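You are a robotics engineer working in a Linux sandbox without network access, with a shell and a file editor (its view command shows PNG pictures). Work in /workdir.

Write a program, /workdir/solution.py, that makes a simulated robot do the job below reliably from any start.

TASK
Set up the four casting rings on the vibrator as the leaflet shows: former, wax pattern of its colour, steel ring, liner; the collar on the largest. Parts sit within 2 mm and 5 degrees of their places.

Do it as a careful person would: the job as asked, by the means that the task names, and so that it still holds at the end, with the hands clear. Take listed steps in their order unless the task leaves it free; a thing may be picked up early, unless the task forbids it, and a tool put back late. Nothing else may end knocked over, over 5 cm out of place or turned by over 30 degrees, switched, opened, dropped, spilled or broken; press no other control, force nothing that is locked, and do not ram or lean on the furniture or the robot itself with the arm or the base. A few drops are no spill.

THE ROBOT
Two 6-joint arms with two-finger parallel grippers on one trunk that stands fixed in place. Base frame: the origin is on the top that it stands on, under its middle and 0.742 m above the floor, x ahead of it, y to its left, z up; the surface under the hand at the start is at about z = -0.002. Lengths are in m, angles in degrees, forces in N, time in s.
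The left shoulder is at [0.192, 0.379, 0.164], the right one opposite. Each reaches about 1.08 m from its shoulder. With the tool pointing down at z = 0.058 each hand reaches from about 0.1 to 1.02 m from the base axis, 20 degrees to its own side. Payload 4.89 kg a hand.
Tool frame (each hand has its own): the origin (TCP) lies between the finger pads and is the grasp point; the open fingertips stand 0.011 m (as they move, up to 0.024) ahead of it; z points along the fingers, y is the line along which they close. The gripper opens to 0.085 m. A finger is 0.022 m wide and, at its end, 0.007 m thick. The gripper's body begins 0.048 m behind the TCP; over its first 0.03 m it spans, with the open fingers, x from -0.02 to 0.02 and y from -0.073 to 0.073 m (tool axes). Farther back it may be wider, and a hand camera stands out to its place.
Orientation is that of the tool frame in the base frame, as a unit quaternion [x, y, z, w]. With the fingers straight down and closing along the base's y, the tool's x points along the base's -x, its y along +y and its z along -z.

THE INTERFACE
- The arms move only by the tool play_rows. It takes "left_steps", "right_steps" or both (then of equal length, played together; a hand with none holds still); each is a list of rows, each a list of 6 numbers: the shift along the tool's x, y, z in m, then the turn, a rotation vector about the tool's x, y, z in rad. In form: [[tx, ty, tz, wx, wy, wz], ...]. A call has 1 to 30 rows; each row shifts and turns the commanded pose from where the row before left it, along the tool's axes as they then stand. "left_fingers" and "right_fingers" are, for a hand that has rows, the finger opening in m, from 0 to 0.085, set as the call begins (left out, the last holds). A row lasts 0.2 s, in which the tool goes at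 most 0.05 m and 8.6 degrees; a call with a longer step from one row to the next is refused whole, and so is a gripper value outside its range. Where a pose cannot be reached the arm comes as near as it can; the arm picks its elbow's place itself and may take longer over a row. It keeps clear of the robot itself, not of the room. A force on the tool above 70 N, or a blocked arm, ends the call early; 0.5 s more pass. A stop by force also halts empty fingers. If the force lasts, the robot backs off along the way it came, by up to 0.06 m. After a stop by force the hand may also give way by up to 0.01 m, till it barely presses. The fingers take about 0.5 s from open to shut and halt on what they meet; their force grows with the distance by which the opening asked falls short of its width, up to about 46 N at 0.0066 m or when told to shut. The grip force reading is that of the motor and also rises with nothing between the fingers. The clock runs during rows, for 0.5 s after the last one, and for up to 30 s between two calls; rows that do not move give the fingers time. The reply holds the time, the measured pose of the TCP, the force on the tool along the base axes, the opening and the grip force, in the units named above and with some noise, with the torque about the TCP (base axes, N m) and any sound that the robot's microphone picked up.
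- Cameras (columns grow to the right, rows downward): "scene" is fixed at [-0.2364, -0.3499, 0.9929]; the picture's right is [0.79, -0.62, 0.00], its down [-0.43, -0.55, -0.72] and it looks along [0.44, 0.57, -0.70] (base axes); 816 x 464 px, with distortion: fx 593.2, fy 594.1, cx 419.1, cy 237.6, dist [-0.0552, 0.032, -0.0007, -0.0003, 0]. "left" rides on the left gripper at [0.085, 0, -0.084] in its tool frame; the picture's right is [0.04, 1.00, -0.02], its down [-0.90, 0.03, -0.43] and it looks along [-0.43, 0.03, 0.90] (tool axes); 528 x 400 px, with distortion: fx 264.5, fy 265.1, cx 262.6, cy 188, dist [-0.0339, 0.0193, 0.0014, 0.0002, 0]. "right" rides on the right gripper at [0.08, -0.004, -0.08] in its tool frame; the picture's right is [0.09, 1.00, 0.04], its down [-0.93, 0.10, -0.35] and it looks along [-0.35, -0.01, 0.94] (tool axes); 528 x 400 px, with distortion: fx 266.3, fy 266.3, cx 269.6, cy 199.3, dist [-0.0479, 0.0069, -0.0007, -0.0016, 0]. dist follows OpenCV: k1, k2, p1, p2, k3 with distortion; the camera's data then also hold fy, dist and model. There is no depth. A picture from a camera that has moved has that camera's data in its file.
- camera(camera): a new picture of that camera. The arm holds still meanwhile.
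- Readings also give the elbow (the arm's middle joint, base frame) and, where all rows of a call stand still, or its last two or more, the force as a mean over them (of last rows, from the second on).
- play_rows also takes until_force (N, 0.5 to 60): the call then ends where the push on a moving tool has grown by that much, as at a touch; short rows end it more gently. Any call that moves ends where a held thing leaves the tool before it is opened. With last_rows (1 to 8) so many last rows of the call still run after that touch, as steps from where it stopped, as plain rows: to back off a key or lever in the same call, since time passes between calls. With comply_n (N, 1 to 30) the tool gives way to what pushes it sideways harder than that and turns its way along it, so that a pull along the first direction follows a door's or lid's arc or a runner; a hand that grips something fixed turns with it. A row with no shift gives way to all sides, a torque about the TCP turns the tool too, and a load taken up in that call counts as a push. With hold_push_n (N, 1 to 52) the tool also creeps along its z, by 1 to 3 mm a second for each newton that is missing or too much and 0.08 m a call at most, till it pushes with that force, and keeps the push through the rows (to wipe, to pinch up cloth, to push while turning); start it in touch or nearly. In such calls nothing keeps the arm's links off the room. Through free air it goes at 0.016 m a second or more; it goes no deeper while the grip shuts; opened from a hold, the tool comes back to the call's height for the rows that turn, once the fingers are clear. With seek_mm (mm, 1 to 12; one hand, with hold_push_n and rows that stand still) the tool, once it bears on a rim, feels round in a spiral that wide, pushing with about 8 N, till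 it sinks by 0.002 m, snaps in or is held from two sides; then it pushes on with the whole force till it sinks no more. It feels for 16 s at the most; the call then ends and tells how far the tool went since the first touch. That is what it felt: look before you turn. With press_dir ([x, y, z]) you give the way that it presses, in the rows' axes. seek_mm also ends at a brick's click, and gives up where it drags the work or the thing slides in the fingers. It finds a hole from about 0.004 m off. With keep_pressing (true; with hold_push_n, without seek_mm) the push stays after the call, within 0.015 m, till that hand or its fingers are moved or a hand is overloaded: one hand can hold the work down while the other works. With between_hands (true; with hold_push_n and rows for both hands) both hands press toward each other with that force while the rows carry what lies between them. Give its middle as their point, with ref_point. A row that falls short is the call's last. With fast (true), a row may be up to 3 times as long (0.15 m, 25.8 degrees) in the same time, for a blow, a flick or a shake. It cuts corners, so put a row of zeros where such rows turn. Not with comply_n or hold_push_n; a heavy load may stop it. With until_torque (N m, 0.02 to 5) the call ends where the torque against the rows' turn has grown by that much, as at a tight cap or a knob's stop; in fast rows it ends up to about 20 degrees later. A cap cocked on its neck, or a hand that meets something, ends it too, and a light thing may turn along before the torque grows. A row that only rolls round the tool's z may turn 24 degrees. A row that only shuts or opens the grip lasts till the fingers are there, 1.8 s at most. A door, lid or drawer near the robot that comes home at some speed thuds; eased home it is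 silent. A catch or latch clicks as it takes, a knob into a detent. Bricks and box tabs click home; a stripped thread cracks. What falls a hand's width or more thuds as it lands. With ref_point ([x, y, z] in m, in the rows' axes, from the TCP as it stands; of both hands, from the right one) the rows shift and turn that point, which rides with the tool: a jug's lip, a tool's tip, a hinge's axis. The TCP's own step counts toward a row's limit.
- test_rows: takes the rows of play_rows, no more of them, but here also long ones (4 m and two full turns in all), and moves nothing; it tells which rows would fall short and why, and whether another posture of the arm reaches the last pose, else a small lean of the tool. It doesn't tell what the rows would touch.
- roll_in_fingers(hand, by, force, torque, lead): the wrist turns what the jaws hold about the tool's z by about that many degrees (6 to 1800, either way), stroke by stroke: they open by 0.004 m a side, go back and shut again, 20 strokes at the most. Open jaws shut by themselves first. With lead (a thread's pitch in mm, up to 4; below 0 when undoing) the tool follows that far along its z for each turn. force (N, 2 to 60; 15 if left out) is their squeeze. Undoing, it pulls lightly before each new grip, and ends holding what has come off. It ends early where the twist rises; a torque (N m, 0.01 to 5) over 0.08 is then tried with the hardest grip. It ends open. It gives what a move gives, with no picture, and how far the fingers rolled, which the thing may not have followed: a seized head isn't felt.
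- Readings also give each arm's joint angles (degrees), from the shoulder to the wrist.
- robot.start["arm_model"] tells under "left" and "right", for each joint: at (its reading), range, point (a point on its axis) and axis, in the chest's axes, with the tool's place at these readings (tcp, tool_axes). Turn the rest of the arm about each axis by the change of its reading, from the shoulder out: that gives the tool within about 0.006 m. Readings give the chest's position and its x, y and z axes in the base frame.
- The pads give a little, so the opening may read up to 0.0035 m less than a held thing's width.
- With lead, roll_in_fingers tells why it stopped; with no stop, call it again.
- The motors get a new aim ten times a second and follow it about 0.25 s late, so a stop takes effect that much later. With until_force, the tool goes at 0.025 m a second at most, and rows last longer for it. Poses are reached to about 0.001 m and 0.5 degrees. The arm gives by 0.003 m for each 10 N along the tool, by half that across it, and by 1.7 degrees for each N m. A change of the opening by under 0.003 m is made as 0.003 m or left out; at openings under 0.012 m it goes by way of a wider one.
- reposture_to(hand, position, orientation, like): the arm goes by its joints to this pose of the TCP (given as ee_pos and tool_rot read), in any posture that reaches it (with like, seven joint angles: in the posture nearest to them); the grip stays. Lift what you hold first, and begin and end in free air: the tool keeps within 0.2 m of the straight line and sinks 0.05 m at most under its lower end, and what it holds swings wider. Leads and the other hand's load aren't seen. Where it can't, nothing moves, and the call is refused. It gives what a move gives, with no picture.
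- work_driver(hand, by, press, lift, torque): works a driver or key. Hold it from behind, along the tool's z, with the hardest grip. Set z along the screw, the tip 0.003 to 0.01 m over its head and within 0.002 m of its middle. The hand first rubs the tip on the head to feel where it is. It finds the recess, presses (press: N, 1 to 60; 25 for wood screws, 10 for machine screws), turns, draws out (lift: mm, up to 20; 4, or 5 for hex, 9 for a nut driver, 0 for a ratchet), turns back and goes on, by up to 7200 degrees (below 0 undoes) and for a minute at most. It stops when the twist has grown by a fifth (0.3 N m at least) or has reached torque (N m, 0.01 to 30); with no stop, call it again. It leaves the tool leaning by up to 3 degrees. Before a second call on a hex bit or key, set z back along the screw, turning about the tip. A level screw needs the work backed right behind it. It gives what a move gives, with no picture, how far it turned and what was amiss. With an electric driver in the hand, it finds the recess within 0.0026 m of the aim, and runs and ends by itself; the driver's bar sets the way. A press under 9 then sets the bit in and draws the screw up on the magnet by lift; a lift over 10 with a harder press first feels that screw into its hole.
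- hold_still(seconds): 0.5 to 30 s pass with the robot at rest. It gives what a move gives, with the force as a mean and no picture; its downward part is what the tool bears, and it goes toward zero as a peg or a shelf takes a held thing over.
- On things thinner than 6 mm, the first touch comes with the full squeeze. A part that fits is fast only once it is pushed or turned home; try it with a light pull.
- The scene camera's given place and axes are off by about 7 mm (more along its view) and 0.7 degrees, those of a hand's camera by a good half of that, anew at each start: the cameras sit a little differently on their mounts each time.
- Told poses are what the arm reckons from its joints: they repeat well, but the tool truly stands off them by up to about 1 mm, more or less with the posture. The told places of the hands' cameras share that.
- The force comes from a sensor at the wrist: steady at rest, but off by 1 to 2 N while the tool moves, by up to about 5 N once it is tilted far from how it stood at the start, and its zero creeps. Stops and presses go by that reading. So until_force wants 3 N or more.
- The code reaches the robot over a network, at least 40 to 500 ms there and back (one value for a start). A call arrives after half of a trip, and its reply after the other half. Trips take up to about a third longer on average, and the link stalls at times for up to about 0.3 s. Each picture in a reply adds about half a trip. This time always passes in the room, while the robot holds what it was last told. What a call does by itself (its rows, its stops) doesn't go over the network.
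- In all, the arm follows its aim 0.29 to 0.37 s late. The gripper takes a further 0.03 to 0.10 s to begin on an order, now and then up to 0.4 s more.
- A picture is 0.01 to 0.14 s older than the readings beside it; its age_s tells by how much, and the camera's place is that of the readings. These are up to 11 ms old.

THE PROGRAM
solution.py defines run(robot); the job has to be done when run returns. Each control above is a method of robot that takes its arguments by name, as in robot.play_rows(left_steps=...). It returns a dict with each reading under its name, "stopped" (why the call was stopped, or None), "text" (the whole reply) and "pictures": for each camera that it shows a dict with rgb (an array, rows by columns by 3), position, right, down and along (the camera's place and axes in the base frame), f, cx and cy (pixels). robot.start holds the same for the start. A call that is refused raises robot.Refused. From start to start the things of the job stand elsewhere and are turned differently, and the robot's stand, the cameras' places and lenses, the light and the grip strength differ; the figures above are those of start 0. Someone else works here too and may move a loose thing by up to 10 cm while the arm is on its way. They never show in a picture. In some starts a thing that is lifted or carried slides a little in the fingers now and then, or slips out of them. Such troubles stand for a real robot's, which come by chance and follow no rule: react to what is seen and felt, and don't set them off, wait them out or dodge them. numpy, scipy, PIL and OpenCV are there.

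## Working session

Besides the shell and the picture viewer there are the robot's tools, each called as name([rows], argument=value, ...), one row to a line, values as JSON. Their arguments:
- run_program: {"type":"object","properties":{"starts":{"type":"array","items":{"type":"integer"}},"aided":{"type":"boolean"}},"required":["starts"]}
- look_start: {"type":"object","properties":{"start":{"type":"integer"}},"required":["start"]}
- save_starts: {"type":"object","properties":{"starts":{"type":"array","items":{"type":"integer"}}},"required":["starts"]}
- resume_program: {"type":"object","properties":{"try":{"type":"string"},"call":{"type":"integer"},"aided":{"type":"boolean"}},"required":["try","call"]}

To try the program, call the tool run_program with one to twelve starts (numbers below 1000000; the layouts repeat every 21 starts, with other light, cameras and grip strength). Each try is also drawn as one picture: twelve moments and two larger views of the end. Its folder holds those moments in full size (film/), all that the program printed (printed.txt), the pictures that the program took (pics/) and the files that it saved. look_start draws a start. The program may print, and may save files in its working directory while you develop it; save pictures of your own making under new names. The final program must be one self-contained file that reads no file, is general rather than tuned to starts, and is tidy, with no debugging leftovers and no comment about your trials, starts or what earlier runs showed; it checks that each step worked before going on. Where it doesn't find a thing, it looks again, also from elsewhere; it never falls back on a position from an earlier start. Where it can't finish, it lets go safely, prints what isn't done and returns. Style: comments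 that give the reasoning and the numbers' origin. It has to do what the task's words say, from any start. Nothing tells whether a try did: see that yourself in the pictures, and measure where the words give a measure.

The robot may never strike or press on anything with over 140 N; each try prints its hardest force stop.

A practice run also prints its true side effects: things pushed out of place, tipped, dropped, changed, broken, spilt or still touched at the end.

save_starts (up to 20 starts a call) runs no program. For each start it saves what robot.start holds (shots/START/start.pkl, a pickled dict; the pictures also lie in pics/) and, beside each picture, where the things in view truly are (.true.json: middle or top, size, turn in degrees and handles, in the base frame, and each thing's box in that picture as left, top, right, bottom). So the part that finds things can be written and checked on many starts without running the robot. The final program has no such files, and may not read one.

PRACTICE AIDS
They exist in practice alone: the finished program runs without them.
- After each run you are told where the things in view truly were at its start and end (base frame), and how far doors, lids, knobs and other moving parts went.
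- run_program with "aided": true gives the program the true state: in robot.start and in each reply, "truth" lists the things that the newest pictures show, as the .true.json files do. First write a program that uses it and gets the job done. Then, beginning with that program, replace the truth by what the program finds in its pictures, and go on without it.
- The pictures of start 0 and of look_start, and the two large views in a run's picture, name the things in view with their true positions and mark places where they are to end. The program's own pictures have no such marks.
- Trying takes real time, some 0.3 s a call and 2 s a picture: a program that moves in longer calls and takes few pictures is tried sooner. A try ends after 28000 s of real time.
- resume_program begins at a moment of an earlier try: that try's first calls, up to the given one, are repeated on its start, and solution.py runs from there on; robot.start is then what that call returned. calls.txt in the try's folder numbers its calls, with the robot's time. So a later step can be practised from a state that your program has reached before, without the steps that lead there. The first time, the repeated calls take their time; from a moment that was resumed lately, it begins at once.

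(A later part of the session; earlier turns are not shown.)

```bash
cd /workdir && wc -l src/*.py && cat src/a_*.py src/b_*.py
```

```text
   115 src/a_base.py
   270 src/b_kit.py
   299 src/c_vision.py
   206 src/d_robot.py
   157 src/e_moves.py
   299 src/f_survey.py
   200 src/g_plan.py
   252 src/h_transfer.py
    57 src/i_job.py
     4 src/z_run.py
  1859 total
"""Set up the four casting rings on the vibrator, as the leaflet shows.

The hand cameras are first calibrated on the vibrator's four coloured seats, which also gives
the height of the table and the size of the kit.  Every part is then found by fitting its known
outline to the pictures.  For each part the program chooses a hand and a grip that clear
everything around, looks again just before gripping, measures the part in the fingers and its
place on the vibrator, lowers it in under a force guard and looks at the result.

Poses are 4 x 4 matrices in the base frame; most functions also take stacks of them.  Lengths
are in m and angles in rad; MM and DEG convert.
"""
import itertools
from collections import namedtuple

import cv2
import numpy as np
from scipy.optimize import least_squares
from scipy.spatial.transform import Rotation
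from scipy.special import erf

MM, DEG = 1e-3, np.pi / 180
X, Y, Z = np.eye(3)


# ------------------------------------------------------------------------------------ geometry

def frame(origin=(0, 0, 0), turn=(0, 0, 0)):
    """The pose with this origin and rotation vector."""
    origin, turn = np.broadcast_arrays(np.asarray(origin, float), np.asarray(turn, float))
    pose = np.zeros(origin.shape[:-1] + (4, 4))
    matrices = Rotation.from_rotvec(turn.reshape(-1, 3).copy()).as_matrix()
    pose[..., :3, :3] = matrices.reshape(turn.shape + (3,))
    pose[..., :3, 3] = origin
    pose[..., 3, 3] = 1
    return pose


def along(axis, amounts):
    return np.multiply.outer(amounts, axis)


def turned(axis, angles):
    return frame(turn=along(axis, angles))


def raised(pose, heights):
    return frame(along(Z, heights)) @ pose


def nudged(pose, pivot, motions):
    """A pose after shifts and turns (six numbers each) in the axes of a pivot."""
    return pivot @ frame(motions[..., :3], motions[..., 3:]) @ np.linalg.inv(pivot) @ pose


def place_of(pose):
    return pose[..., :3, 3]


def turn_of(pose):
    return Rotation.from_matrix(pose[..., :3, :3]).as_rotvec()


def yaw_of(pose):
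    """The part of a pose's rotation that is about the vertical."""
    return np.arctan2(pose[..., 1, 0] - pose[..., 0, 1], pose[..., 0, 0] + pose[..., 1, 1])


def lean_of(pose):
    return np.arccos(np.clip(pose[..., 2, 2], -1, 1))


def carry_points(pose, points):
    return points @ np.swapaxes(pose[..., :3, :3], -1, -2) + pose[..., None, :3, 3]


def length(vectors):
    return np.sqrt((vectors * vectors).sum(-1))


def unit(vectors):
    return vectors / (length(vectors)[..., None] + 1e-12)


def radial(angles):
    return np.stack([np.cos(angles), np.sin(angles), np.zeros_like(angles)], -1)


def circle(middle, radius, count):
    return middle + radius * radial(np.arange(count) * 2 * np.pi / count)


def wrapped(angles):
    return (angles + np.pi) % (2 * np.pi) - np.pi


def grid(middle, reach, step):
    """The points of a level square grid that lie within reach of its middle."""
    ticks = np.arange(-int(reach / step), int(reach / step) + 1) * step
    offsets = np.stack(np.meshgrid(ticks, ticks, [0.0]), -1).reshape(-1, 3)
    return middle + offsets[length(offsets) <= reach]


def box_distance(excess):
    """Signed distance from a box, given how far a point lies beyond each pair of its faces."""
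    return length(np.maximum(excess, 0)) + np.minimum(excess.max(-1), 0)


def rod_distance(points, start, end):
    rod, offsets = (end - start)[..., None, :], points - start[..., None, :]
    share = np.clip((offsets * rod).sum(-1) / (rod * rod).sum(-1), 0, 1)
    return length(offsets - share[..., None] * rod)


inverse = np.linalg.inv


# ------------------------------------------------------------------------------------- the kit
# Sizes are those of a kit of scale 1, measured on the parts with a calibrated camera.  The whole
# kit is some percent larger or smaller; that one scale is found at each start.

COLOURS = ("red", "blue", "green", "yellow")            # the leaflet's code, largest set first
SIZES = ("large", "medium", "small", "mini")
SEAT_PLACES = np.array([[1, 1, 0], [1, -1, 0], [-1, 1, 0], [-1, -1, 0]]) * [40.17, 42.17, 0] * MM
VIBRATOR = np.array([160, 169, 58.5]) * MM              # up to the top of its plate
RACK_PIECE = np.array([44, 30, 20]) * MM                # the rack's share of one pattern
LEAFLET_HEIGHT, LEAFLET_LEAN = 0.29, 28 * DEG           # it stands behind the kit, leaning back
LEAFLET_FOOT = (0.12, 0.21)                             # least and most from the vibrator's middle
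LEAFLET_DEPTH = 0.18                                    # with its stand; the wall is right behind
SIDE_WALL = (frame(-1.52 * Y), np.array([2, 1, 2]))     # it begins beside the right arm's foot plate
OTHER_WORK = 0.04                                       # the height of the dental model and its racks
RACK_FOOT = 12 * MM                                     # a racked pattern's tip over the table

# What each kind of part goes on, and the height of its foot over the foot of that.
Joint = namedtuple("Joint", "support height")
STACK = {"former": Joint("seat", 0.0), "pattern": Joint("former", 11 * MM),
         "ring": Joint("former", 5.6 * MM), "liner": Joint("ring", 0.0), "collar": Joint("ring", 46 * MM)}

SOCKET = np.array([5.3, 1.8, 19.0]) * MM                # top of a former's cone: radius, wall, height

# A pattern is a peg, a hub and 1 to 4 tooth-shaped heads, each given by (radius, height) along
# its side.  The heads stand evenly round the axis, the first toward the vibrator's -y, as in the
# leaflet's view from above.
PEG = np.array([[1.2, 0], [2.6, 1.2], [3, 2.8], [3, 8]]) * MM
HUB = np.array([[5.5, 7.7], [5.5, 16.4]]) * MM
HEAD = np.array([[2, 23.4], [4.05, 24.9], [4.4, 27.3], [4.2, 30.9], [3.3, 32]]) * MM
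HEAD_SPREAD = np.array([8.7, 6.75, 5.1, 0]) * MM

# An outline is a list of short pieces of edge.  Each has a point on the edge (outer), one on the
# part's own side of it (inner) and the step to the next piece.  On a rim, inner is an edge too.
Outline = namedtuple("Outline", "outer inner step rim seen")


def joined(pieces):
    pieces = [(outer, inner, np.broadcast_to(step, outer.shape),
               np.broadcast_to(rim, outer.shape[:2]), np.broadcast_to(seen, outer.shape[:2]))
              for outer, inner, step, rim, seen in pieces]
    return Outline(*(np.concatenate(field, 1) for field in zip(*pieces)))


class Part:
    """A part or seat.  Its pose has the origin at its foot and z along its axis."""

    def __init__(self, kind, size):
        self.kind, self.size = kind, size
        self.colour = {"ring": "steel", "liner": "white", "collar": "orange"}.get(kind, COLOURS[size])
        self.name = f"{SIZES[size]} {self.colour} {kind}"
        radius, height = 25 - 3.2 * size, 54 - 3 * size         # of the set's steel ring
        self.radius, self.wall, self.height = MM * np.array({
            "seat": (radius + 8.93, 3.15, 4.9),
            "former": (radius + 4.26, 2.8, 14.8),
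            "pattern": (max(HEAD_SPREAD[size] / MM + 4.5, 5.5), 20, 32),
            "ring": (radius, 1.8, height),
            "liner": (radius - 2.1, 1.45, height - 3),
            "collar": (29.0, 3.1, 22)}[kind])
        # A chamfer makes the edge of the foot show so far in and up.
        self.chamfer = np.array({"seat": (0, 1.4), "former": (0.4, 0.3)}.get(kind, (0, 0))) * MM
        self.pose = self.first_pose = None                      # where it was last and first seen
        self.lost, self.placed = True, False

    def heads(self):
        count = 4 - self.size
        return HEAD_SPREAD[self.size] * radial(np.arange(count) * 2 * np.pi / count - np.pi / 2)

    def twist(self, yaws):
        """What is left of turns about the axis, once those that change nothing are taken off."""
        count = len(self.heads())
        return wrapped(yaws * count) / count if self.kind == "pattern" and count > 1 else 0 * yaws

    def attitudes(self):
        """Turns that cover the ways it can come to rest, closely enough for a fit to start from."""
        if self.kind == "pattern":
            count = len(self.heads())
            ends, leans, yaws = (0, 180), (28, 55, 82), np.arange(0, 360, 22.5)
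            rolls = np.arange(3 if count > 1 else 1) * 120 / count
        elif self.kind == "former":
            ends, leans, yaws, rolls = (0, 180), (90,), np.arange(0, 360, 15), (0,)
        else:                                                   # a plain tube's ends are alike
            ends, leans, yaws, rolls = (0,), (90,), np.arange(0, 180, 15), (0,)
        angles = np.array([*itertools.product((0,), ends, rolls), *itertools.product(yaws, leans, rolls)]) * DEG
        return turned(Z, angles[:, 0]) @ turned(Y, angles[:, 1]) @ turned(Z, angles[:, 2])

    def outline(self, eyes, count):
        """The edges seen from each of the eyes (own axes), with count pieces to a full rim."""
        return (self._pattern_outline if self.kind == "pattern" else self._tube_outline)(eyes, count)

    def _tube_outline(self, eyes, count):
        bearing = np.arctan2(eyes[:, 1:2], eyes[:, :1])
        flank = np.arccos(np.minimum(self.radius / (length(eyes[:, None, :2]) + 1e-9), 1))

        def end(radius, wall, height, up, pieces, hollow=True):
            angles = (np.arange(pieces) + 0.5) * 2 * np.pi / pieces - np.pi
            out = radial(bearing + angles)
            facing = (eyes[:, 2:] - height) * up > 0.25 * length(eyes)[:, None]
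            outer = radius * out + height * Z
            inner = outer - np.where(facing[..., None], wall * out, 3 * MM * up * Z)
            step = out[..., [1, 0, 2]] * ((Y - X) * 2 * np.pi * radius / pieces)
            return outer, inner, step, facing & hollow, facing | (np.abs(angles) < flank)

        pieces = [end(self.radius, self.wall, self.height, 1, count),
                  end(self.radius - self.chamfer[0], self.wall, self.chamfer[1], -1, count, self.kind != "former")]
        steps = int(count * self.height / (3 * np.pi * self.radius))
        for side in (-1, 1) if steps else ():
            levels = along(Z, (np.arange(steps) + 0.5) * self.height / steps)
            outer = self.radius * radial(bearing + side * flank) + levels
            inner = self.radius * radial(bearing + side * (flank - 0.6)) + levels
            pieces.append((outer, inner, Z * self.height / steps, False, flank > 0.6))
        if self.kind == "former":
            outer, inner, step, facing, _ = end(*SOCKET, 1, count // 4)
            pieces.append((outer, inner, step, facing, facing))
        return joined(pieces)

    def _pattern_outline(self, eyes, count):
        lumps = [(0 * Z, PEG), (0 * Z, HUB)] + [(foot, HEAD) for foot in self.heads()]
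        middles = np.array([foot + side[:, 1].mean() * Z for foot, side in lumps])
        radii = np.array([side[:, 0].max() for _, side in lumps])
        angles = np.arange(count // 3) * 2 * np.pi / (count // 3)
        pieces = []
        for index, (foot, side) in enumerate(lumps):
            # A convex lump's outline is its farthest point in each direction across the sight.
            sight = unit(middles[index] - eyes)[:, None]
            across = unit(np.cross(sight, Z + 1e-6 * X))
            out = np.cos(angles)[:, None] * across + np.sin(angles)[:, None] * np.cross(sight, across)
            level = out * (X + Y)
            corner = side[(np.stack([length(level), out[..., 2]], -1) @ side.T).argmax(-1)]
            outer = foot + corner[..., :1] * unit(level) + corner[..., 1:] * Z
            # For what they hide of each other, the lumps count as balls.
            rays, others = unit(outer - eyes[:, None]), middles - eyes[:, None]
            ranges = length(others)[:, None]
            misses = ranges ** 2 - (rays @ np.swapaxes(others, 1, 2)) ** 2
            free = ((misses > (1.17 * radii) ** 2) | (ranges >= ranges[..., index, None])).all(-1)
            step = np.cross(sight, out) * radii[index] * angles[1]
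            pieces.append((outer, outer - 2.5 * MM * out, step, False, free))
        return joined(pieces)


class Bench:
    """What is known of the table and of all that stands on it."""

    def __init__(self):
        self.scale, self.table = 1.0, 0.0
        self.seats = [Part("seat", size) for size in range(4)]
        # The leaflet's steps in their order; within a step it goes from mini to large.
        self.parts = [Part(kind, size) for kind in ("former", "pattern", "ring", "liner")
                      for size in (3, 2, 1, 0)] + [Part("collar", 0)]
        self.vibrator = None
        self.boxes = {}                                         # name: (middle pose, half sizes)
        # Boxes to keep out of.  At first that is everything lower than a standing leaflet.
        self.zones = [(frame(), np.array([2, 2, LEAFLET_HEIGHT])), SIDE_WALL]

    def support(self, part):
        return next(other for other in self.seats + self.parts
                    if (other.kind, other.size) == (STACK[part.kind].support, part.size))

    def is_due(self, part):
        """Whether all that comes before a part in its set is in place."""
        earlier = self.parts[:self.parts.index(part)]
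        return self.support(part).pose is not None and all(other.placed for other in earlier
                                                           if other.size == part.size)

    def home(self, part):
        """A part's place: upright and central on its support, and turned as the vibrator is."""
        return frame(place_of(self.support(part).pose) + STACK[part.kind].height * self.scale * Z,
                     yaw_of(self.vibrator) * Z)

    def is_home(self, part, pose):
        """Whether a part is within the task's 2 mm and 5 degrees, less the error of measuring."""
        miss = inverse(self.home(part)) @ pose
        return (length(self.middle(part, miss)[:2]) < 1.7 * MM and abs(place_of(miss)[2]) < 2.5 * MM
                and lean_of(miss) < 4 * DEG and abs(part.twist(yaw_of(miss))) < 4.5 * DEG)

    def is_near_home(self, part, pose):
        return length(place_of(pose) - place_of(self.home(part))) < 8 * MM

    def mouth(self, part):
        """How high over its place a part first meets its support."""
        top = SOCKET[2] if part.kind == "pattern" else self.support(part).height
        return (top - STACK[part.kind].height) * self.scale

    def overhead(self, part):
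        """How high over its place it passes clear; a ring also has the pattern to pass."""
        pattern = (STACK["pattern"].height + HEAD[-1, 1] - STACK["ring"].height) * self.scale
        return (pattern if part.kind == "ring" else self.mouth(part)) + 19 * MM

    def sized(self, pose):
        """The map from a part's sizes at scale 1 to the base frame."""
        return pose * [self.scale, self.scale, self.scale, 1]

    def stand_box(self, name, place, size):
        """Note a box on the table, turned as the vibrator is."""
        half = size * self.scale / 2
        self.boxes[name] = frame([*place[:2], self.table + half[2]], yaw_of(self.vibrator) * Z), half

    def behind(self, points):
        """How far points lie beyond the vibrator's middle, toward the leaflet."""
        return (points - place_of(self.vibrator)) @ self.vibrator[:3, 0]

    def fence_in(self):
        """Keep out of the leaflet, as a slab that leans back from just behind the farthest part,
        of the walls, and of the other work on the table, which lies to the right of the kit."""
        reached = [place_of(inverse(self.vibrator) @ frame(self.middle(part, pose))) * (X - Y) + part.radius
                   for part in self.parts for pose in (part.pose, part.first_pose) if pose is not None]
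        behind, right, _ = np.max(reached + [VIBRATOR / 2], 0)
        behind = np.clip(behind + 0.015, *LEAFLET_FOOT)
        half = np.array([0.15, 1.0, LEAFLET_HEIGHT / 2 / np.cos(LEAFLET_LEAN)])
        self.zones = [(self.vibrator @ frame(behind * X, LEAFLET_LEAN * Y) @ frame(half * (X + Z)), half),
                      (self.vibrator @ frame((behind + LEAFLET_DEPTH + 1) * X), np.array([1, 2, 2])), SIDE_WALL,
                      (self.vibrator @ frame(-(right + 0.04 + 1) * Y), np.array([1, 1, OTHER_WORK]))]

    def distance(self, points, without=(), as_seen=False):
        """Signed distance of each point from the nearest thing.  For a hand, tubes are solid and
        the zones count; as seen, neither holds."""
        shape, points = points.shape[:-1], points.reshape(-1, 3)
        nearest = points[:, 2] - self.table
        for pose, half in list(self.boxes.values()) + ([] if as_seen else self.zones):
            local = carry_points(inverse(pose), points)
            nearest = np.minimum(nearest, box_distance(np.abs(local) - half))
        for part in self.seats + self.parts:
            if part.pose is None or part in without:
                continue
            bound = np.hypot(part.radius, part.height) * self.scale
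            near = np.flatnonzero(length(points - place_of(part.pose)) - bound < nearest)
            local = carry_points(inverse(self.sized(part.pose)), points[near])
            beyond = length(local[:, :2]) - part.radius
            if as_seen:
                beyond = np.maximum(beyond, -part.wall - beyond)
            excess = np.stack([beyond, np.abs(local[:, 2] - part.height / 2) - part.height / 2], -1)
            nearest[near] = np.minimum(nearest[near], box_distance(excess) * self.scale)
        return nearest.reshape(shape)

    def middle(self, part, pose):
        return place_of(pose) + pose[..., :3, 2] * part.height * self.scale / 2

    def has_room(self, part, pose):
        """Whether a part could be there without sharing the place of another loose one."""
        room = np.ones(pose.shape[:-2], bool)
        for other in self.parts:
            if not (other is part or other.lost or other.placed):
                apart = length(self.middle(part, pose) - self.middle(other, other.pose))
                room &= apart > 0.7 * (part.radius + other.radius) * self.scale
        return room

    def upright(self, part, place, yaw):
        """Of the yaws at which a part looks the same, this takes the one nearest the vibrator's."""
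        return frame(place, (yaw_of(self.vibrator) + part.twist(yaw - yaw_of(self.vibrator))) * Z)

    def about_middle(self, part, middles, turns):
        return frame(middles) @ turns @ frame(-part.height * self.scale / 2 * Z)

    def end_for_end(self, part, pose):
        return pose @ frame(part.height * self.scale * Z, np.pi * X)

    def floor(self, part, spots):
        """Where a falling part would be stopped at each spot: as far down as a ball gets that
        is as thick as the part."""
        radius = min(part.radius, part.height / 2) * self.scale
        balls = spots * (X + Y) + (self.table + 0.2) * Z
        for _ in range(25):
            balls = balls - along(Z, self.distance(balls, [part], as_seen=True) - 0.6 * radius)
        return balls - 0.6 * radius * Z

    def hides(self, eye, points, part):
        """Which points of a part lie behind something else.  Steps are finer than any wall."""
        rays = along(unit(eye - points), np.arange(2, 110, 1.3) * MM)
        return (self.distance(points + rays, [part], as_seen=True) < 0).any(0)
```

```bash
cd /workdir && cat src/g_*.py
```

```text
# ---------------------------------------------------------------------------- choosing a grip

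# A hold: the yaws of the tool round the part that it allows, the point between the pads at each
# (in axes turned by that yaw), the width between the pads, how far the fingertips reach past
# that point, and a cost that ranks it.
Hold = namedtuple("Hold", "spins points width past cost")
# A plan: that point and the part's pose in the tool's axes, and the part's pose at both ends.
Plan = namedtuple("Plan", "hand width pinch grip start goal")
SPARE = 8 * MM                                          # the jaws open this much wider than a part

# How far under a part's width the jaws are asked at first, with each further try and at the
# most, in mm, and the grip force in N that is enough.  Rubber gives about 1 N a millimetre.
# Wax would be crushed by the 20 N that the jaws give from 1 mm under, so they creep up on it.
Squeeze = namedtuple("Squeeze", "first more most enough")
SQUEEZE = {"former": Squeeze(6, 3, 9, 2.5), "pattern": Squeeze(0.2, 0.13, 0.86, 1.8),
           "ring": Squeeze(2.5, 1, 3.5, 10), "liner": Squeeze(2, 1, 3, 8), "collar": Squeeze(1.2, 0.3, 2.7, 5)}


def ends_of(plan):
    """The tool's poses for picking and for placing."""
    return np.array([plan.start, plan.goal]) @ inverse(plan.grip)


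def has_fallen(pose):
    return lean_of(pose) > 25 * DEG


def is_upside_down(pose):
    return bool(lean_of(pose) > 135 * DEG)


def holds_of(part, scale):
    spins = np.arange(24) * 15 * DEG
    if part.kind == "collar":
        # Too limp to be squeezed across, so it is taken by its wall; with the wall's curve over
        # a 22 mm pad, that is 7 mm thick.
        return [Hold(spins, np.array([0, side * 25.8, 16]) * MM * scale, 7 * MM, 6 * MM * scale, 0)
                for side in (-1, 1)]
    if part.kind != "pattern":
        # Only the top 10 mm of a former stand out of its seat, and a liner has to be let go as
        # high over its place as it is gripped deep; so these two are gripped short.
        depth = {"former": 4.1 * scale, "liner": 5, "ring": 9}[part.kind] * MM
        hold = Hold(spins, (part.height * scale - depth) * Z, 2 * part.radius * scale, depth, 0)
        return [hold._replace(points=depth * Z) if is_upside_down(part.pose) else hold]
    # A pattern is steadiest where a pad lies along the hub or on two heads at once.
    by_heads = {0: [(spins[3::6], 0), (spins[::6], 2)], 1: [(spins[::4], 0), (spins[2::4], 4)],
                2: [(spins[::12], 2)], 3: [(spins, 8)]}
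    by_hub = {0: [], 1: [], 2: [spins[6::12]], 3: [spins]}
    holds = [Hold(some, 14 * MM * scale * Z, 2 * HUB[0, 0] * scale, 3.3 * MM, 0) for some in by_hub[part.size]]
    for some, cost in by_heads[part.size]:
        heads = carry_points(turned(Z, -some), part.heads() + 28 * MM * Z) * scale
        across = heads[..., 1:2]
        sides = [np.abs(across - end) < 0.1 * MM for end in (across.min(1)[:, None], across.max(1)[:, None])]
        points = np.mean([(heads * side).sum(1) / side.sum(1) for side in sides], 0)
        # The jaws first feel a head when they are 8.5 mm apart over it.
        holds.append(Hold(some, points, np.ptp(across[0]) + 8.5 * MM * scale, 11 * MM, cost))
    return holds


class Planner:
    """Ranks the ways to take a part from where it is to where it is wanted."""

    # Leaning about the closing line keeps the pads flat on the part, and moves the wrist by up to
    # 0.15 m: out to the far side of the bench, or away from an arm's foot.  A part that has
    # fallen over needs a far greater angle between the tool and its axis.
    TILTS = np.array([0, -8, 8, -16, 16, -24, 24, -34, 34]) * DEG
    FALLEN_TILTS = np.arange(-165, 166, 10) * DEG
    # A leaning pad dips one corner, so it may have to pinch near that corner: so far aside of
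    # its middle and behind its tip, at this cost.
    PINCHES = [(side * aside * MM, past * MM, 8 - past + aside / 3) for side in (-1, 1)
               for aside, past in ((4, 5), (4, 3), (7, 5), (7, 3), (7.5, 2.2), (8.4, 1.7))]

    def __init__(self, arms):
        self.arms, self.bench = arms, arms.bench
        self.tried = {part: [] for part in self.bench.parts}

    def _cost(self, hand, poses, balls, without):
        """How awkward it is to come straight down to each pose; infinite where that cannot be."""
        lean, costs = np.pi - lean_of(poses), np.full(poses.shape[:-2], np.inf)
        steep = lean < 72 * DEG
        if steep.any():
            column = raised(poses[steep], np.array([0, 0.012, 0.025, 0.045])[:, None])
            gaps = (self.bench.distance(carry_points(column, balls[:, :3]), without) - balls[:, 3]).min(0)
            room = self.arms.freedom(hand, raised(poses[steep], np.array([0, 0.05, 0.1])[:, None])).min(0)
            cost = (np.exp(-np.maximum(gaps, 0) / (3 * MM)).sum(-1) + 5 * np.exp(-np.maximum(room, -0.01) / 0.018)
                    + lean[steep] / (16 * DEG) + (lean[steep] / (45 * DEG)) ** 4)
            costs[steep] = np.where((gaps.min(-1) > 0.8 * MM) & (room > -8 * MM), cost, np.inf)
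        return costs

    def _offers_with(self, part, start, goal, hand, hold, pinch):
        """The cheapest plans with one hand and hold, each with its cost."""
        tilts = self.FALLEN_TILTS if has_fallen(start) else self.TILTS
        tools = turned(Z, hold.spins) @ frame(hold.points) @ DOWN @ turned(Y, tilts[:, None]) @ frame(-pinch)
        balls = gripper_balls(hold.width + SPARE)
        picking = self._cost(hand, start @ tools, balls, [part])
        # A liner is let go with the fingers over its ring, and the collar's finger is over the bore.
        passed = [part, self.bench.support(part)] if part.kind in ("liner", "collar") else [part]
        placing = self._cost(hand, goal @ tools, balls, passed)
        # As they squeeze, the fingers come over the rim of a seat.  They may land on it, but not
        # before the part is half way in.
        squeezing = gripper_balls(hold.width - SQUEEZE[part.kind].first * MM)
        placing[self.arms.gap(goal @ tools, squeezing, passed) < -2 * MM] = np.inf
        turns = wrapped(hold.spins - hold.spins[:, None])
        turning = 0.4 * np.abs(yaw_of(goal @ turned(Z, turns) @ inverse(start)))
        if part.kind == "pattern" and not has_fallen(goal):
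            # The pads must leave the peg free.  The heads are to stand as in the leaflet; where
            # that is out of reach, the pattern is stood in its former anyhow and turned afterwards.
            placing[carry_points(tools, balls[:, :3])[..., 2].min(-1) < HUB[0, 1] * self.bench.scale + MM] = np.inf
            turning += 20 * (np.abs(part.twist(turns)) > DEG) + 6 * (np.abs(turns) > DEG) * (not has_fallen(start))
        costs = picking[:, :, None] + placing[:, None] + turning
        # Either end may yet prove out of reach, so the best plan for each pose at each end is offered.
        for other_end in (1, 2):
            best = np.where(costs == costs.min(other_end, keepdims=True), costs, np.inf)
            count = min(20, np.isfinite(best).sum())
            for tilt, pick, place in zip(*np.unravel_index(np.argsort(best, None)[:count], best.shape)):
                yield best[tilt, pick, place], Plan(hand, hold.width, pinch, inverse(tools[tilt, pick]),
                                                    start, goal @ turned(Z, turns[pick, place]))

    def offers(self, part, goal):
        starts, offers = [part.pose], []
        if part.kind in ("ring", "liner") and has_fallen(part.pose):
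            starts.append(self.bench.end_for_end(part, part.pose))
        for start, hand, hold in itertools.product(starts, self.arms.by_readiness(), holds_of(part, self.bench.scale)):
            for aside, past, extra in [(0, hold.past, 0)] + self.PINCHES:
                pinch = np.array([aside, 0, fingertip(hold.width) - past])
                offers += [(cost + extra + hold.cost + 0.7 * self.arms.resting(hand), plan)
                           for cost, plan in self._offers_with(part, start, goal, hand, hold, pinch)]
        return offers

    def _faulty_end(self, part, plan):
        """The end (0 or 1) to which there is no free way that the robot's own check passes, or None."""
        hand, (pick, place) = plan.hand, ends_of(plan)
        carry = next(self.arms.ways(hand, raised(pick, 0.015), raised(place, self.bench.overhead(part)),
                                    self.arms.balls(plan.width, part, plan.grip), part), None)
        if carry is None:
            return 1
        self.arms.rest(self.arms.other(hand))
        if abs(hand.asked - plan.width - SPARE) > MM:                   # the check goes by the opening
            hand.fingers(plan.width + SPARE)
        reach = self.arms.way_to(hand, raised(pick, 0.03))
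        if reach is None:
            return 0
        # The check overlooks misses under 3 mm, so it also gets poses that far to each side.
        reach = np.concatenate([reach, frame(circle(0, 3.5 * MM, 5)) @ pick])
        if not hand.allows(reach, 6):
            return 0
        return None if hand.allows(np.concatenate([reach, carry, place[None]])) else 1

    def choose(self, part, goals):
        """The cheapest plan that can be carried out, or None.  A plan that is refused, or was
        tried before, makes those dearer that hold the same hand within about 25 degrees of it."""
        offers = [offer for goal in goals for offer in self.offers(part, goal)]
        if not offers:
            return None
        costs, plans = np.array([cost for cost, _ in offers]), [plan for _, plan in offers]
        turns = np.array([ends_of(plan)[:, :3, :3] for plan in plans])

        def likeness(plan):
            cosines = ((turns * ends_of(plan)[:, :3, :3]).sum((2, 3)) - 1) / 2
            return ramp(cosines.T, np.cos(25 * DEG), 1) * [other.hand is plan.hand for other in plans]

        for plan in self.tried[part]:
            costs += 2 * likeness(plan).sum(0)
        for _ in range(min(60, len(plans))):
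            best = costs.argmin()
            end = self._faulty_end(part, plans[best])
            if end is None:
                self.tried[part].append(plans[best])
                return plans[best]
            costs += 2 * likeness(plans[best])[end]
            costs[best] = np.inf
        return None

    def lay_bys(self, part):
        """Poses on the table for a part that cannot go straight to its place, in lists that bring it
        ever less upright; the last only gives it more room.  A former that is let go at 64 degrees
        is past its tipping point and settles on its base.  They are sought within the patch where
        the kit was laid out, since only there all things on the table are known."""
        bench, radius, height = self.bench, part.radius * self.bench.scale, part.height * self.bench.scale
        kit = np.array([place_of(inverse(bench.vibrator) @ other.first_pose) for other in bench.parts
                        if other.first_pose is not None])
        spots = grid(np.zeros(3), 0.3, 0.018)
        spots = carry_points(bench.vibrator, spots[((spots > kit.min(0)) & (spots < kit.max(0)))[:, :2].all(1)])
        # The part needs its own room, and is better off with more, since it may roll or tip.
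        around, own = grid(8 * MM * Z, 0.06, 0.007), np.hypot(radius, height / 2) + 0.01
        blocked = bench.distance(spots[:, None] + around, [part]) < 0
        crowding = np.where((blocked & (length(around) < own)).any(1), np.inf, 0.2 * blocked.sum(1))
        # A hand has to get at the end that is up now, at 45 degrees and with its camera either way.
        opening, upside_down = 2 * radius + 2 * SPARE, is_upside_down(part.pose)
        end = (bench.end_for_end(part, frame()) if upside_down else frame()) @ frame(height * Z)
        tools = end @ DOWN @ turned(Y, -np.pi / 4) @ frame(-fingertip(opening) * Z, along(Z, [0, np.pi]))
        leans = np.array({"former": (0, 64, 90, 180), "pattern": (90, 180)}.get(part.kind, (0, 90)))
        for lean in leans[leans <= (180 if upside_down else 90 * has_fallen(part.pose))] * DEG:
            middles = spots + (abs(np.cos(lean)) * height / 2 + np.sin(lean) * radius) * Z
            turns = turned(Z, np.arange(12) * 30 * DEG) @ turned(Y, lean)
            poses = bench.about_middle(part, middles[:, None], turns).reshape(-1, 4, 4)
            costs = [crowding.repeat(len(turns)) + self._cost(hand, poses @ tool, gripper_balls(opening), [part])
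                     for hand in self.arms.by_readiness() for tool in tools]
            yield poses[list({cost.argmin() for cost in costs if cost.min() < np.inf})]
```

```bash
cd /workdir && cat src/d_*.py src/e_*.py
```

```text
# ----------------------------------------------------------------------------------- the robot
# Link lengths are those of robot.start["arm_model"]; thicknesses are read off the pictures and
# set so that they agree with what test_rows allows.

UPPER_ARM, FOREARM, WRIST_LINK, TOOL_LENGTH = 0.425, 0.392, 0.1, 0.2421
SHOULDER_OFFSET, ELBOW_OFFSET, WRIST_OFFSET = 0.138, 0.007, 0.134       # out of the arm's plane
DRUM_LENGTH, DRUM_RADIUS = 0.208, 0.062                                 # the shoulder's housing
MAST = (np.array([0.015, 0, 0.05]), np.array([-0.2, 0, 0.8]), 0.04)
DOWN = turned(Y, np.pi)                                                 # the fingers point down
FULLY_OPEN = 0.085


class Setback(Exception):
    """A step did not work out; the hand has to let go safely and try again."""


class Stopped(Setback):
    """A move ended early."""


def fingertip(opening):
    """How far the tips stand ahead of the TCP.  They swing on 57.5 mm links, which gives the
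    stated 11 mm when open and 24 mm when shut."""
    return np.sqrt(0.0575 ** 2 - (opening / 2 - 0.0057) ** 2) - 0.033


def finger_blocks(opening):
    """The corners of convex blocks that cover each finger's pad and its links."""
    # Sections: distance behind the tip, half width, and inner and outer face from the pad, in mm.
    pad = ((0, 11, 0, 8), (7, 11, 0, 14), (38, 11, 0, 17))
    links = ((30, 12, 6, 16), (45, 20, 2, 33), (95, 20, -10, 40))
    return [np.array([[x * half * MM, side * (opening / 2 + y * MM), fingertip(opening) - back * MM]
                      for back, half, *faces in sections for x in (-1, 1) for y in faces])
            for side in (-1, 1) for sections in (pad, links)]


def gripper_balls(opening):
    """Balls (x, y, z, radius in the tool's axes) that stand for fingers, body and camera."""
    finger = [(x, y, 0.5, 0.5) for x in (-10.5, 0, 10.5) for y in (0.5, 7.5)]
    finger += [(x, 7, back, 7) for x in (-5, 5) for back in (11, 22)]
    finger += [(x, y, back, y) for x in (-5, 5) for y, back in ((11, 34), (17, 48))]
    balls = [(x * MM, side * (opening / 2 + y * MM), fingertip(opening) - back * MM, radius * MM)
             for side in (-1, 1) for x, y, back, radius in finger]
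    balls += [(0, side * (0.042 + opening / 10), -0.068, 0.025) for side in (-1, 0, 1)]
    balls += [(0, 0, -0.105, 0.045), (-0.032, 0, -0.104, 0.032), (0.05, 0, -0.11, 0.02)]
    return np.array(balls + [(0.085, 0, -0.098, 0.021)])


class Hand:
    """One arm with its gripper and camera."""

    def __init__(self, link, name):
        self.link, self.name = link, name
        self.side = 1 if name == "right" else -1
        start = link.robot.start
        self.shoulder = np.add(start["chest position"], start["arm_model"][name]["point"][0])
        self.offset = np.eye(4)         # from where this arm reckons things to where the left does
        self.mount = np.eye(4)          # from the camera's told pose to its true one
        self.calibrated = False
        self.aim = self.pose            # the commanded pose, from which rows go on
        self.asked = FULLY_OPEN
        self.camera = inverse(self.pose) @ camera_pose(start["pictures"][name])
        self.held = self.grip = None    # the part in the fingers, and its pose in the tool's axes

    def reading(self, key):
        return self.link.readings[f"{self.name}_{key}"]

    @property
    def pose(self):
        turn = Rotation.from_quat(self.reading("tool_rot")).as_rotvec()
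        return self.offset @ frame(self.reading("ee_pos"), turn)

    @property
    def opening(self):
        return self.reading("grip_width")

    def posture(self, poses):
        """Inverse kinematics with the elbow up.  Returns the joints' leeway (0 at the end of a
        range, 1 at a safe distance from it), the angle of the last joint, and the links as rods
        (start, end, radius) from the foot to the wrist."""
        tool = poses[..., :3, 2]
        wrist = place_of(poses) - TOOL_LENGTH * tool
        out = wrist - self.shoulder
        swing = np.arcsin(np.minimum(WRIST_OFFSET / length(out[..., :2]), 1))
        ahead = radial(np.arctan2(out[..., 1], out[..., 0]) - self.side * swing)
        inward = self.side * np.cross(Z, ahead)
        link = unit(self.side * np.cross(tool, inward))
        knee = wrist - WRIST_LINK * link
        far, high = ((knee - self.shoulder) * ahead).sum(-1), (knee - self.shoulder)[..., 2]
        cosine = (far ** 2 + high ** 2 - UPPER_ARM ** 2 - FOREARM ** 2) / (2 * UPPER_ARM * FOREARM)
        bend = np.arccos(np.clip(cosine, -1, 1))
        lift = np.arctan2(far, high) - np.arctan2(FOREARM * np.sin(bend), UPPER_ARM + FOREARM * cosine)
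        upper = UPPER_ARM * (np.sin(lift)[..., None] * ahead + along(Z, np.cos(lift)))
        roll = np.arctan2((link * poses[..., :3, 1]).sum(-1), -(link * poses[..., :3, 0]).sum(-1))
        shoulder = self.shoulder + 0 * inward
        root, elbow = shoulder + SHOULDER_OFFSET * inward, shoulder + ELBOW_OFFSET * inward + upper
        cuff = knee - (WRIST_OFFSET - ELBOW_OFFSET) * inward
        rods = [(shoulder - 0.12 * Z, shoulder - 0.115 * Z, 0.075), (shoulder - 0.1 * Z, shoulder + 0.02 * Z, 0.054),
                (shoulder, root + 0.02 * inward, 0.054), (root, root + upper, 0.064),
                (root + upper, elbow, 0.055), (elbow, cuff, 0.04),
                (cuff - 0.02 * inward, knee, 0.04), (knee - 0.02 * link, wrist, 0.04),
                (wrist - 0.02 * tool, wrist + 0.09 * tool, 0.04)]
        # The elbow's range is 2 to 164 degrees and the roll's 175 either way.  The arm also
        # follows badly when stretched, over its own foot, or with the tool along the elbow's axis.
        leeway = np.min([(bend / DEG - 2) / 18, (164 - bend / DEG) / 3, (175 - np.abs(roll) / DEG) / 9,
                         (72 - swing / DEG) / 9, (0.96 - np.abs((tool * inward).sum(-1))) / 0.06], 0)
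        return leeway, roll, rods

    def blocks(self):
        """The corners of convex blocks round what the camera may see of its own arm."""
        blocks = [carry_points(self.pose, block) for block in finger_blocks(self.opening)]
        ball = unit(np.array(list(itertools.product((-1, 0, 1), repeat=3))))
        for start, end, radius in self.posture(self.pose)[2][2:4]:
            middles = np.linspace(start, end, 6)[:, None]
            blocks += [(middles[k:k + 2] + 1.15 * radius * ball).reshape(-1, 3) for k in range(5)]
        return blocks

    def play(self, poses, opening=None, **options):
        """Go through the poses, one row each.  Returns why that stopped early, or None."""
        rows = self._rows(poses)
        way = length(rows[:, :3]).sum()
        if opening is not None:
            options[f"{self.name}_fingers"] = self.asked = float(np.clip(opening, 0, FULLY_OPEN))
        for first in range(0, len(rows), 30):
            options[f"{self.name}_steps"] = rows[first:first + 30].tolist()
            self.link.readings = self.link.call("play_rows", **options)
            self.aim, stopped = poses[:first + 30][-1], self.link.readings["stopped"]
            miss = inverse(self.aim) @ self.pose
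            # Poses are reached to 1 mm and 0.5 degrees, and that angle puts a way off by 1 % of
            # its length.  A miss far beyond both means that the arm fell short.
            if stopped or length(place_of(miss)) > 5 * MM + 0.01 * way or length(turn_of(miss)) > 2.5 * DEG:
                self.aim = self.pose
                return stopped or "the arm fell short"
        if way > 0.01:
            # Half of a miss is taken for an error of the aim; the rest is the joints sticking.
            self.aim = self.aim @ frame(place_of(miss) / 2, turn_of(miss) / 2)
        return None

    def _rows(self, poses):
        steps = inverse(np.concatenate([self.aim[None], poses[:-1]])) @ poses
        return np.hstack([place_of(steps), turn_of(steps)])

    def allows(self, poses, last=1):
        """Whether the robot's own check passes a way.  That takes 30 rows, so all but the last
        few poses are thinned out."""
        kept = np.append(np.linspace(0, len(poses) - 1, 31 - last).round(), len(poses) - 1 - np.arange(last))
        rows = self._rows(poses[np.unique(kept).astype(int)])
        reply = self.link.call("test_rows", **{f"{self.name}_steps": rows.tolist()})
        return "fall short" not in reply["text"]

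    def slide(self, goal, step, **options):
        """Go straight to a pose nearby, so far in a row."""
        return self.play(straight(self.aim, goal, step), **options)

    def fingers(self, opening):
        self.play(np.array([self.aim] * 3), opening)

    def look(self):
        """A picture is up to 0.14 s older than its pose, so rest for a row first."""
        self.play(self.aim[None])
        if self.held:
            self.held.pose = self.pose @ self.grip
        return View(self.link.call("camera", camera=self.name)["pictures"][self.name], self)


class Link:
    """The robot and its latest readings, which both hands share."""

    def __init__(self, robot):
        self.robot, self.readings = robot, robot.start

    def call(self, control, **arguments):
        try:
            return getattr(self.robot, control)(**arguments)
        except self.robot.Refused as refusal:
            raise Setback(f"{control} was refused: {refusal}") from refusal


def straight(start, goal, step):
    shift, turn = place_of(goal) - place_of(start), turn_of(inverse(start) @ goal)
    rows = int(max(length(shift) / step, length(turn) / (6 * DEG))) + 1
    shares = np.arange(1, rows + 1) / rows
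    return frame(along(shift, shares)) @ start @ turned(turn, shares)


def swing(hand, start, goal, laps, timing, step):
    """The way from start to goal round the arm's own foot, with so many extra turns of yaw.  With
    a timing of -1 the tool turns before it goes, with 1 after, and with 0 as it goes.
    Yaw and lean change separately, so that a part that is upright at both ends stays upright."""
    ends = np.array([place_of(start), place_of(goal)]) - hand.shoulder
    bearings, radii = np.arctan2(ends[:, 1], ends[:, 0]), length(ends[:, :2])
    first, last = frame(turn=turn_of(start)), frame(turn=turn_of(goal))
    yaw = yaw_of(last @ first.T) + 2 * np.pi * laps
    lean = turn_of(first.T @ turned(Z, -yaw) @ last)
    way = length(np.array([np.ptp(bearings) * radii.max(), np.ptp(radii), np.ptp(ends[:, 2])]))
    going, turning = int(way / step) + 1, int((abs(yaw) + length(lean)) / (8 * DEG)) + 1
    rows = np.arange(going + turning if timing else max(going, turning)) + 1
    gone = done = rows / len(rows)
    if timing:
        gone = np.clip((rows - turning * (timing < 0)) / going, 0, 1)
        done = np.clip((rows - going * (timing > 0)) / turning, 0, 1)
    bearing, radius, height = (np.interp(gone, [0, 1], ends) for ends in (bearings, radii, ends[:, 2]))
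    places = hand.shoulder + radius[:, None] * radial(bearing) + along(Z, height)
    return frame(places, along(Z, yaw * done)) @ first @ turned(lean, done)


class Arms:
    """Both hands, and their ways through free air."""

    def __init__(self, robot, bench):
        link = Link(robot)
        self.bench, self.hands = bench, [Hand(link, "left"), Hand(link, "right")]

    def other(self, hand):
        return self.hands[1 - self.hands.index(hand)]

    def rest_pose(self, hand):
        """Where a hand waits.  The left arm swings back, which turns its drum away from the parts
        by its foot; but if the drum would sweep the vibrator on the way, it waits high in front."""
        if hand.name == "right":
            offset, yaw = [0.33, 0.17, 0.2], 0
        elif self.drum_gap(hand, radial(np.arange(-90, 90, 3) * DEG), self.bench.is_due).min() > 6 * MM:
            offset, yaw = [-0.38, 0.27, 0.2], 160
        else:
            offset, yaw = [0.33, 0.13, 0.42], 40
        return frame(hand.shoulder + offset, yaw * DEG * Z) @ DOWN

    def drum_gap(self, hand, directions, counts):
        """How far the drum, pointing in each direction, is from those parts on the vibrator that count."""
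        bench, gap = self.bench, np.ones(directions.shape[:-1])
        for part in filter(counts, bench.parts):
            top = place_of(bench.home(part)) + part.height * bench.scale * Z - hand.shoulder
            radius = part.radius * bench.scale
            if length(top[:2]) - radius < DRUM_LENGTH + DRUM_RADIUS:
                aside = np.maximum(np.abs(directions @ np.cross(Z, top)) - radius, 0)
                excess = [np.abs(directions @ top - DRUM_LENGTH / 2) - DRUM_LENGTH / 2 - radius,
                          np.hypot(aside, top[2]) - DRUM_RADIUS]
                gap = np.minimum(gap, box_distance(np.stack(excess, -1)))
        return gap

    def balls(self, opening, part=None, grip=None):
        """The gripper's balls, with points round both ends of the part that it holds."""
        balls = gripper_balls(opening)
        if part is None:
            return balls
        disc = np.vstack([circle(0, part.radius, 10), np.zeros(3)])
        points = carry_points(self.bench.sized(grip), np.vstack([disc, disc + part.height * Z]))
        return np.vstack([balls, np.pad(points, ((0, 0), (0, 1)))])

    def gap(self, poses, balls, without=()):
        """How far the balls stay from the things on the bench, at each pose of the tool."""
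        return (self.bench.distance(carry_points(poses, balls[:, :3]), without) - balls[:, 3]).min(-1)

    def freedom(self, hand, poses, other_pose=None):
        """The room that is left before the arm meets the robot or the bench.  The robot's own
        check keeps 22 mm between its links; this agrees with it to about 10 mm, so goals may go
        down to -8 mm, ways out of them to -20 mm, and test_rows has the last word.  The leeway
        of the joints and of the drum is put on the same scale."""
        leeway, _, rods = hand.posture(poses)
        drum = self.drum_gap(hand, unit(rods[2][1] - rods[2][0]), lambda part: part.placed)
        leeway = np.minimum(leeway, drum / (4 * MM))
        other = self.other(hand)
        other_pose = self.rest_pose(other) if other_pose is None else other_pose
        other_gripper = (place_of(other_pose), place_of(other_pose @ frame(-0.1 * Z)), 0.1)
        body = rods[:4] + other.posture(other_pose)[2] + [other_gripper, MAST]
        wrist = np.stack([a + (b - a) * share for a, b, _ in rods[6:] for share in np.linspace(0, 1, 4)], -2)
        balls = gripper_balls(0.06)
        balls = balls[balls[:, 3] > 5 * MM]
        points = np.concatenate([wrist, carry_points(poses, balls[:, :3])], -2)
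        radii = np.concatenate([np.full(wrist.shape[-2], 0.04), balls[:, 3]])
        gaps = [(rod_distance(points, a, b) - radii - radius).min(-1) for a, b, radius in body]
        gaps.append(rod_distance(rods[4][0][..., None, :], *MAST[:2])[..., 0] - MAST[2] - rods[4][2])
        joints = np.concatenate([wrist, rods[5][0][..., None, :]], -2)
        room = np.minimum(np.min(gaps, 0) - 0.022, self.bench.distance(joints).min(-1) - 0.075)
        return np.minimum(room, np.interp(leeway, (0, 1, 1.5), (-0.02, -0.008, 0.1), left=-1))

    def ways(self, hand, start, goal, balls, load, other_pose=None):
        """Ways up, across and down, the lowest first.  They pass 12 mm clear, or with a load as far
        as that can slide in the fingers, and over the tallest loose part, which may have been moved."""
        clear, step = (18 * MM, 0.02) if load else (12 * MM, 0.04)
        lowest = [(carry_points(end, balls[:, :3])[:, 2] - balls[:, 3]).min() for end in (start, goal)]
        at_start, at_goal = self.freedom(hand, np.array([start, goal]), other_pose)
        if at_goal < -0.02:
            return
        needed = min(np.clip(min(at_start, at_goal) - 6 * MM, -0.02, 6 * MM), at_start - MM)
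        first = max(self.bench.table + 0.07 * self.bench.scale, min(lowest))
        for level in np.arange(first, max(first, 0.36) + 0.01, 0.012):
            up, over = (raised(end, max(level - low, 0)) for end, low in zip((start, goal), lowest))
            if self.freedom(hand, np.array([up, over]), other_pose).min() < needed:
                continue
            for timing, laps in itertools.product((0, -1, 1), (0, -1, 1)):
                across = np.concatenate([up[None], swing(hand, up, over, laps, timing, 0.015)])
                if (np.abs(np.diff(hand.posture(across)[1])).max() < np.pi      # no way past the roll's end
                        and self.gap(across[1:], balls, [load]).min() > clear
                        and self.freedom(hand, across, other_pose).min() > needed):
                    # The arm follows late and would cut the corners, so it rests a row in each.
                    yield np.concatenate([straight(start, up, step), up[None],
                                          swing(hand, up, over, laps, timing, step), over[None],
                                          straight(over, goal, step)])

    def way_to(self, hand, goal, opening=0.0):
        """A way that the robot's own check passes: direct, or else out to where there is most
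        room, half the arm's reach from its foot, and in again.  None if there is none."""
        def legs(start, end):
            return self.ways(hand, start, end, balls, hand.held, self.other(hand).pose)

        balls = self.balls(max(opening, hand.opening), hand.held, hand.grip)
        for way in itertools.islice(legs(hand.aim, goal), 8):
            if hand.allows(way):
                return way
        stops = [frame(hand.shoulder + 0.42 * unit((place_of(end) - hand.shoulder) * (X + Y)) + 0.12 * Z,
                       turn_of(end)) for end in (hand.aim, goal)]
        detour = []
        for start, end in zip([hand.aim] + stops, stops + [goal]):
            detour.append(next(legs(start, end), None))
            if detour[-1] is None:
                return None
        return np.concatenate(detour) if hand.allows(np.concatenate(detour)) else None

    def travel(self, hand, goal, opening=None):
        """Take a hand to a pose in free air.  Returns False, without moving it, if it has no way."""
        way = self.way_to(hand, goal, opening or 0.0)
        if way is None:
            return False
        stopped = hand.play(way, opening)
        if stopped:
            raise Stopped(stopped)
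        return True

    def resting(self, hand):
        return length(place_of(hand.pose) - place_of(self.rest_pose(hand))) < 0.02

    def by_readiness(self):
        """The hands that can measure, the one that is out first."""
        return sorted((hand for hand in self.hands if hand.calibrated), key=self.resting)

    def rest(self, hand):
        if not self.resting(hand) and not self.travel(hand, self.rest_pose(hand)):
            raise Setback(f"the {hand.name} hand has no way to its rest")

    def look_at(self, hand, point, distance, slant=0.0, yaw=None):
        """A view of a point, as nearly as the arm can from that distance and with the line of
        sight slanted that much from upright; None if it cannot get there at all."""
        # A little above the middle of the picture, where the fingers are not in the way.
        sight = hand.camera[:3, :3] @ unit(Z - 0.12 * Y)
        yaws, tilts, farther = (values.ravel() for values in np.meshgrid(
            np.arange(0, 360, 20) * DEG, np.arange(-36, 37, 12) * DEG, [1, 1.2, 1.5]))
        turns = turned(Z, yaws) @ DOWN @ turned(Y, np.arctan2(-sight[0], sight[2]) - slant + tilts)
        poses = frame(point) @ turns @ frame(-place_of(hand.camera) - along(sight, distance * farther))
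        off_yaw = (np.abs(wrapped(yaws - yaw_of(hand.pose @ DOWN))) / 2 if yaw is None
                   else np.abs(wrapped(yaws - yaw)) * 2)
        cost = off_yaw + np.abs(tilts) * 5 + farther * 4
        usable = (self.freedom(hand, poses) > 18 * MM) & (self.gap(poses, self.balls(FULLY_OPEN)) > 25 * MM)
        for pose in poses[usable][np.argsort(cost[usable])[:6]]:
            self.rest(self.other(hand))
            try:
                if self.travel(hand, pose, FULLY_OPEN):
                    return hand.look()
            except Stopped:                             # other views will have to do
                break
        return None
```

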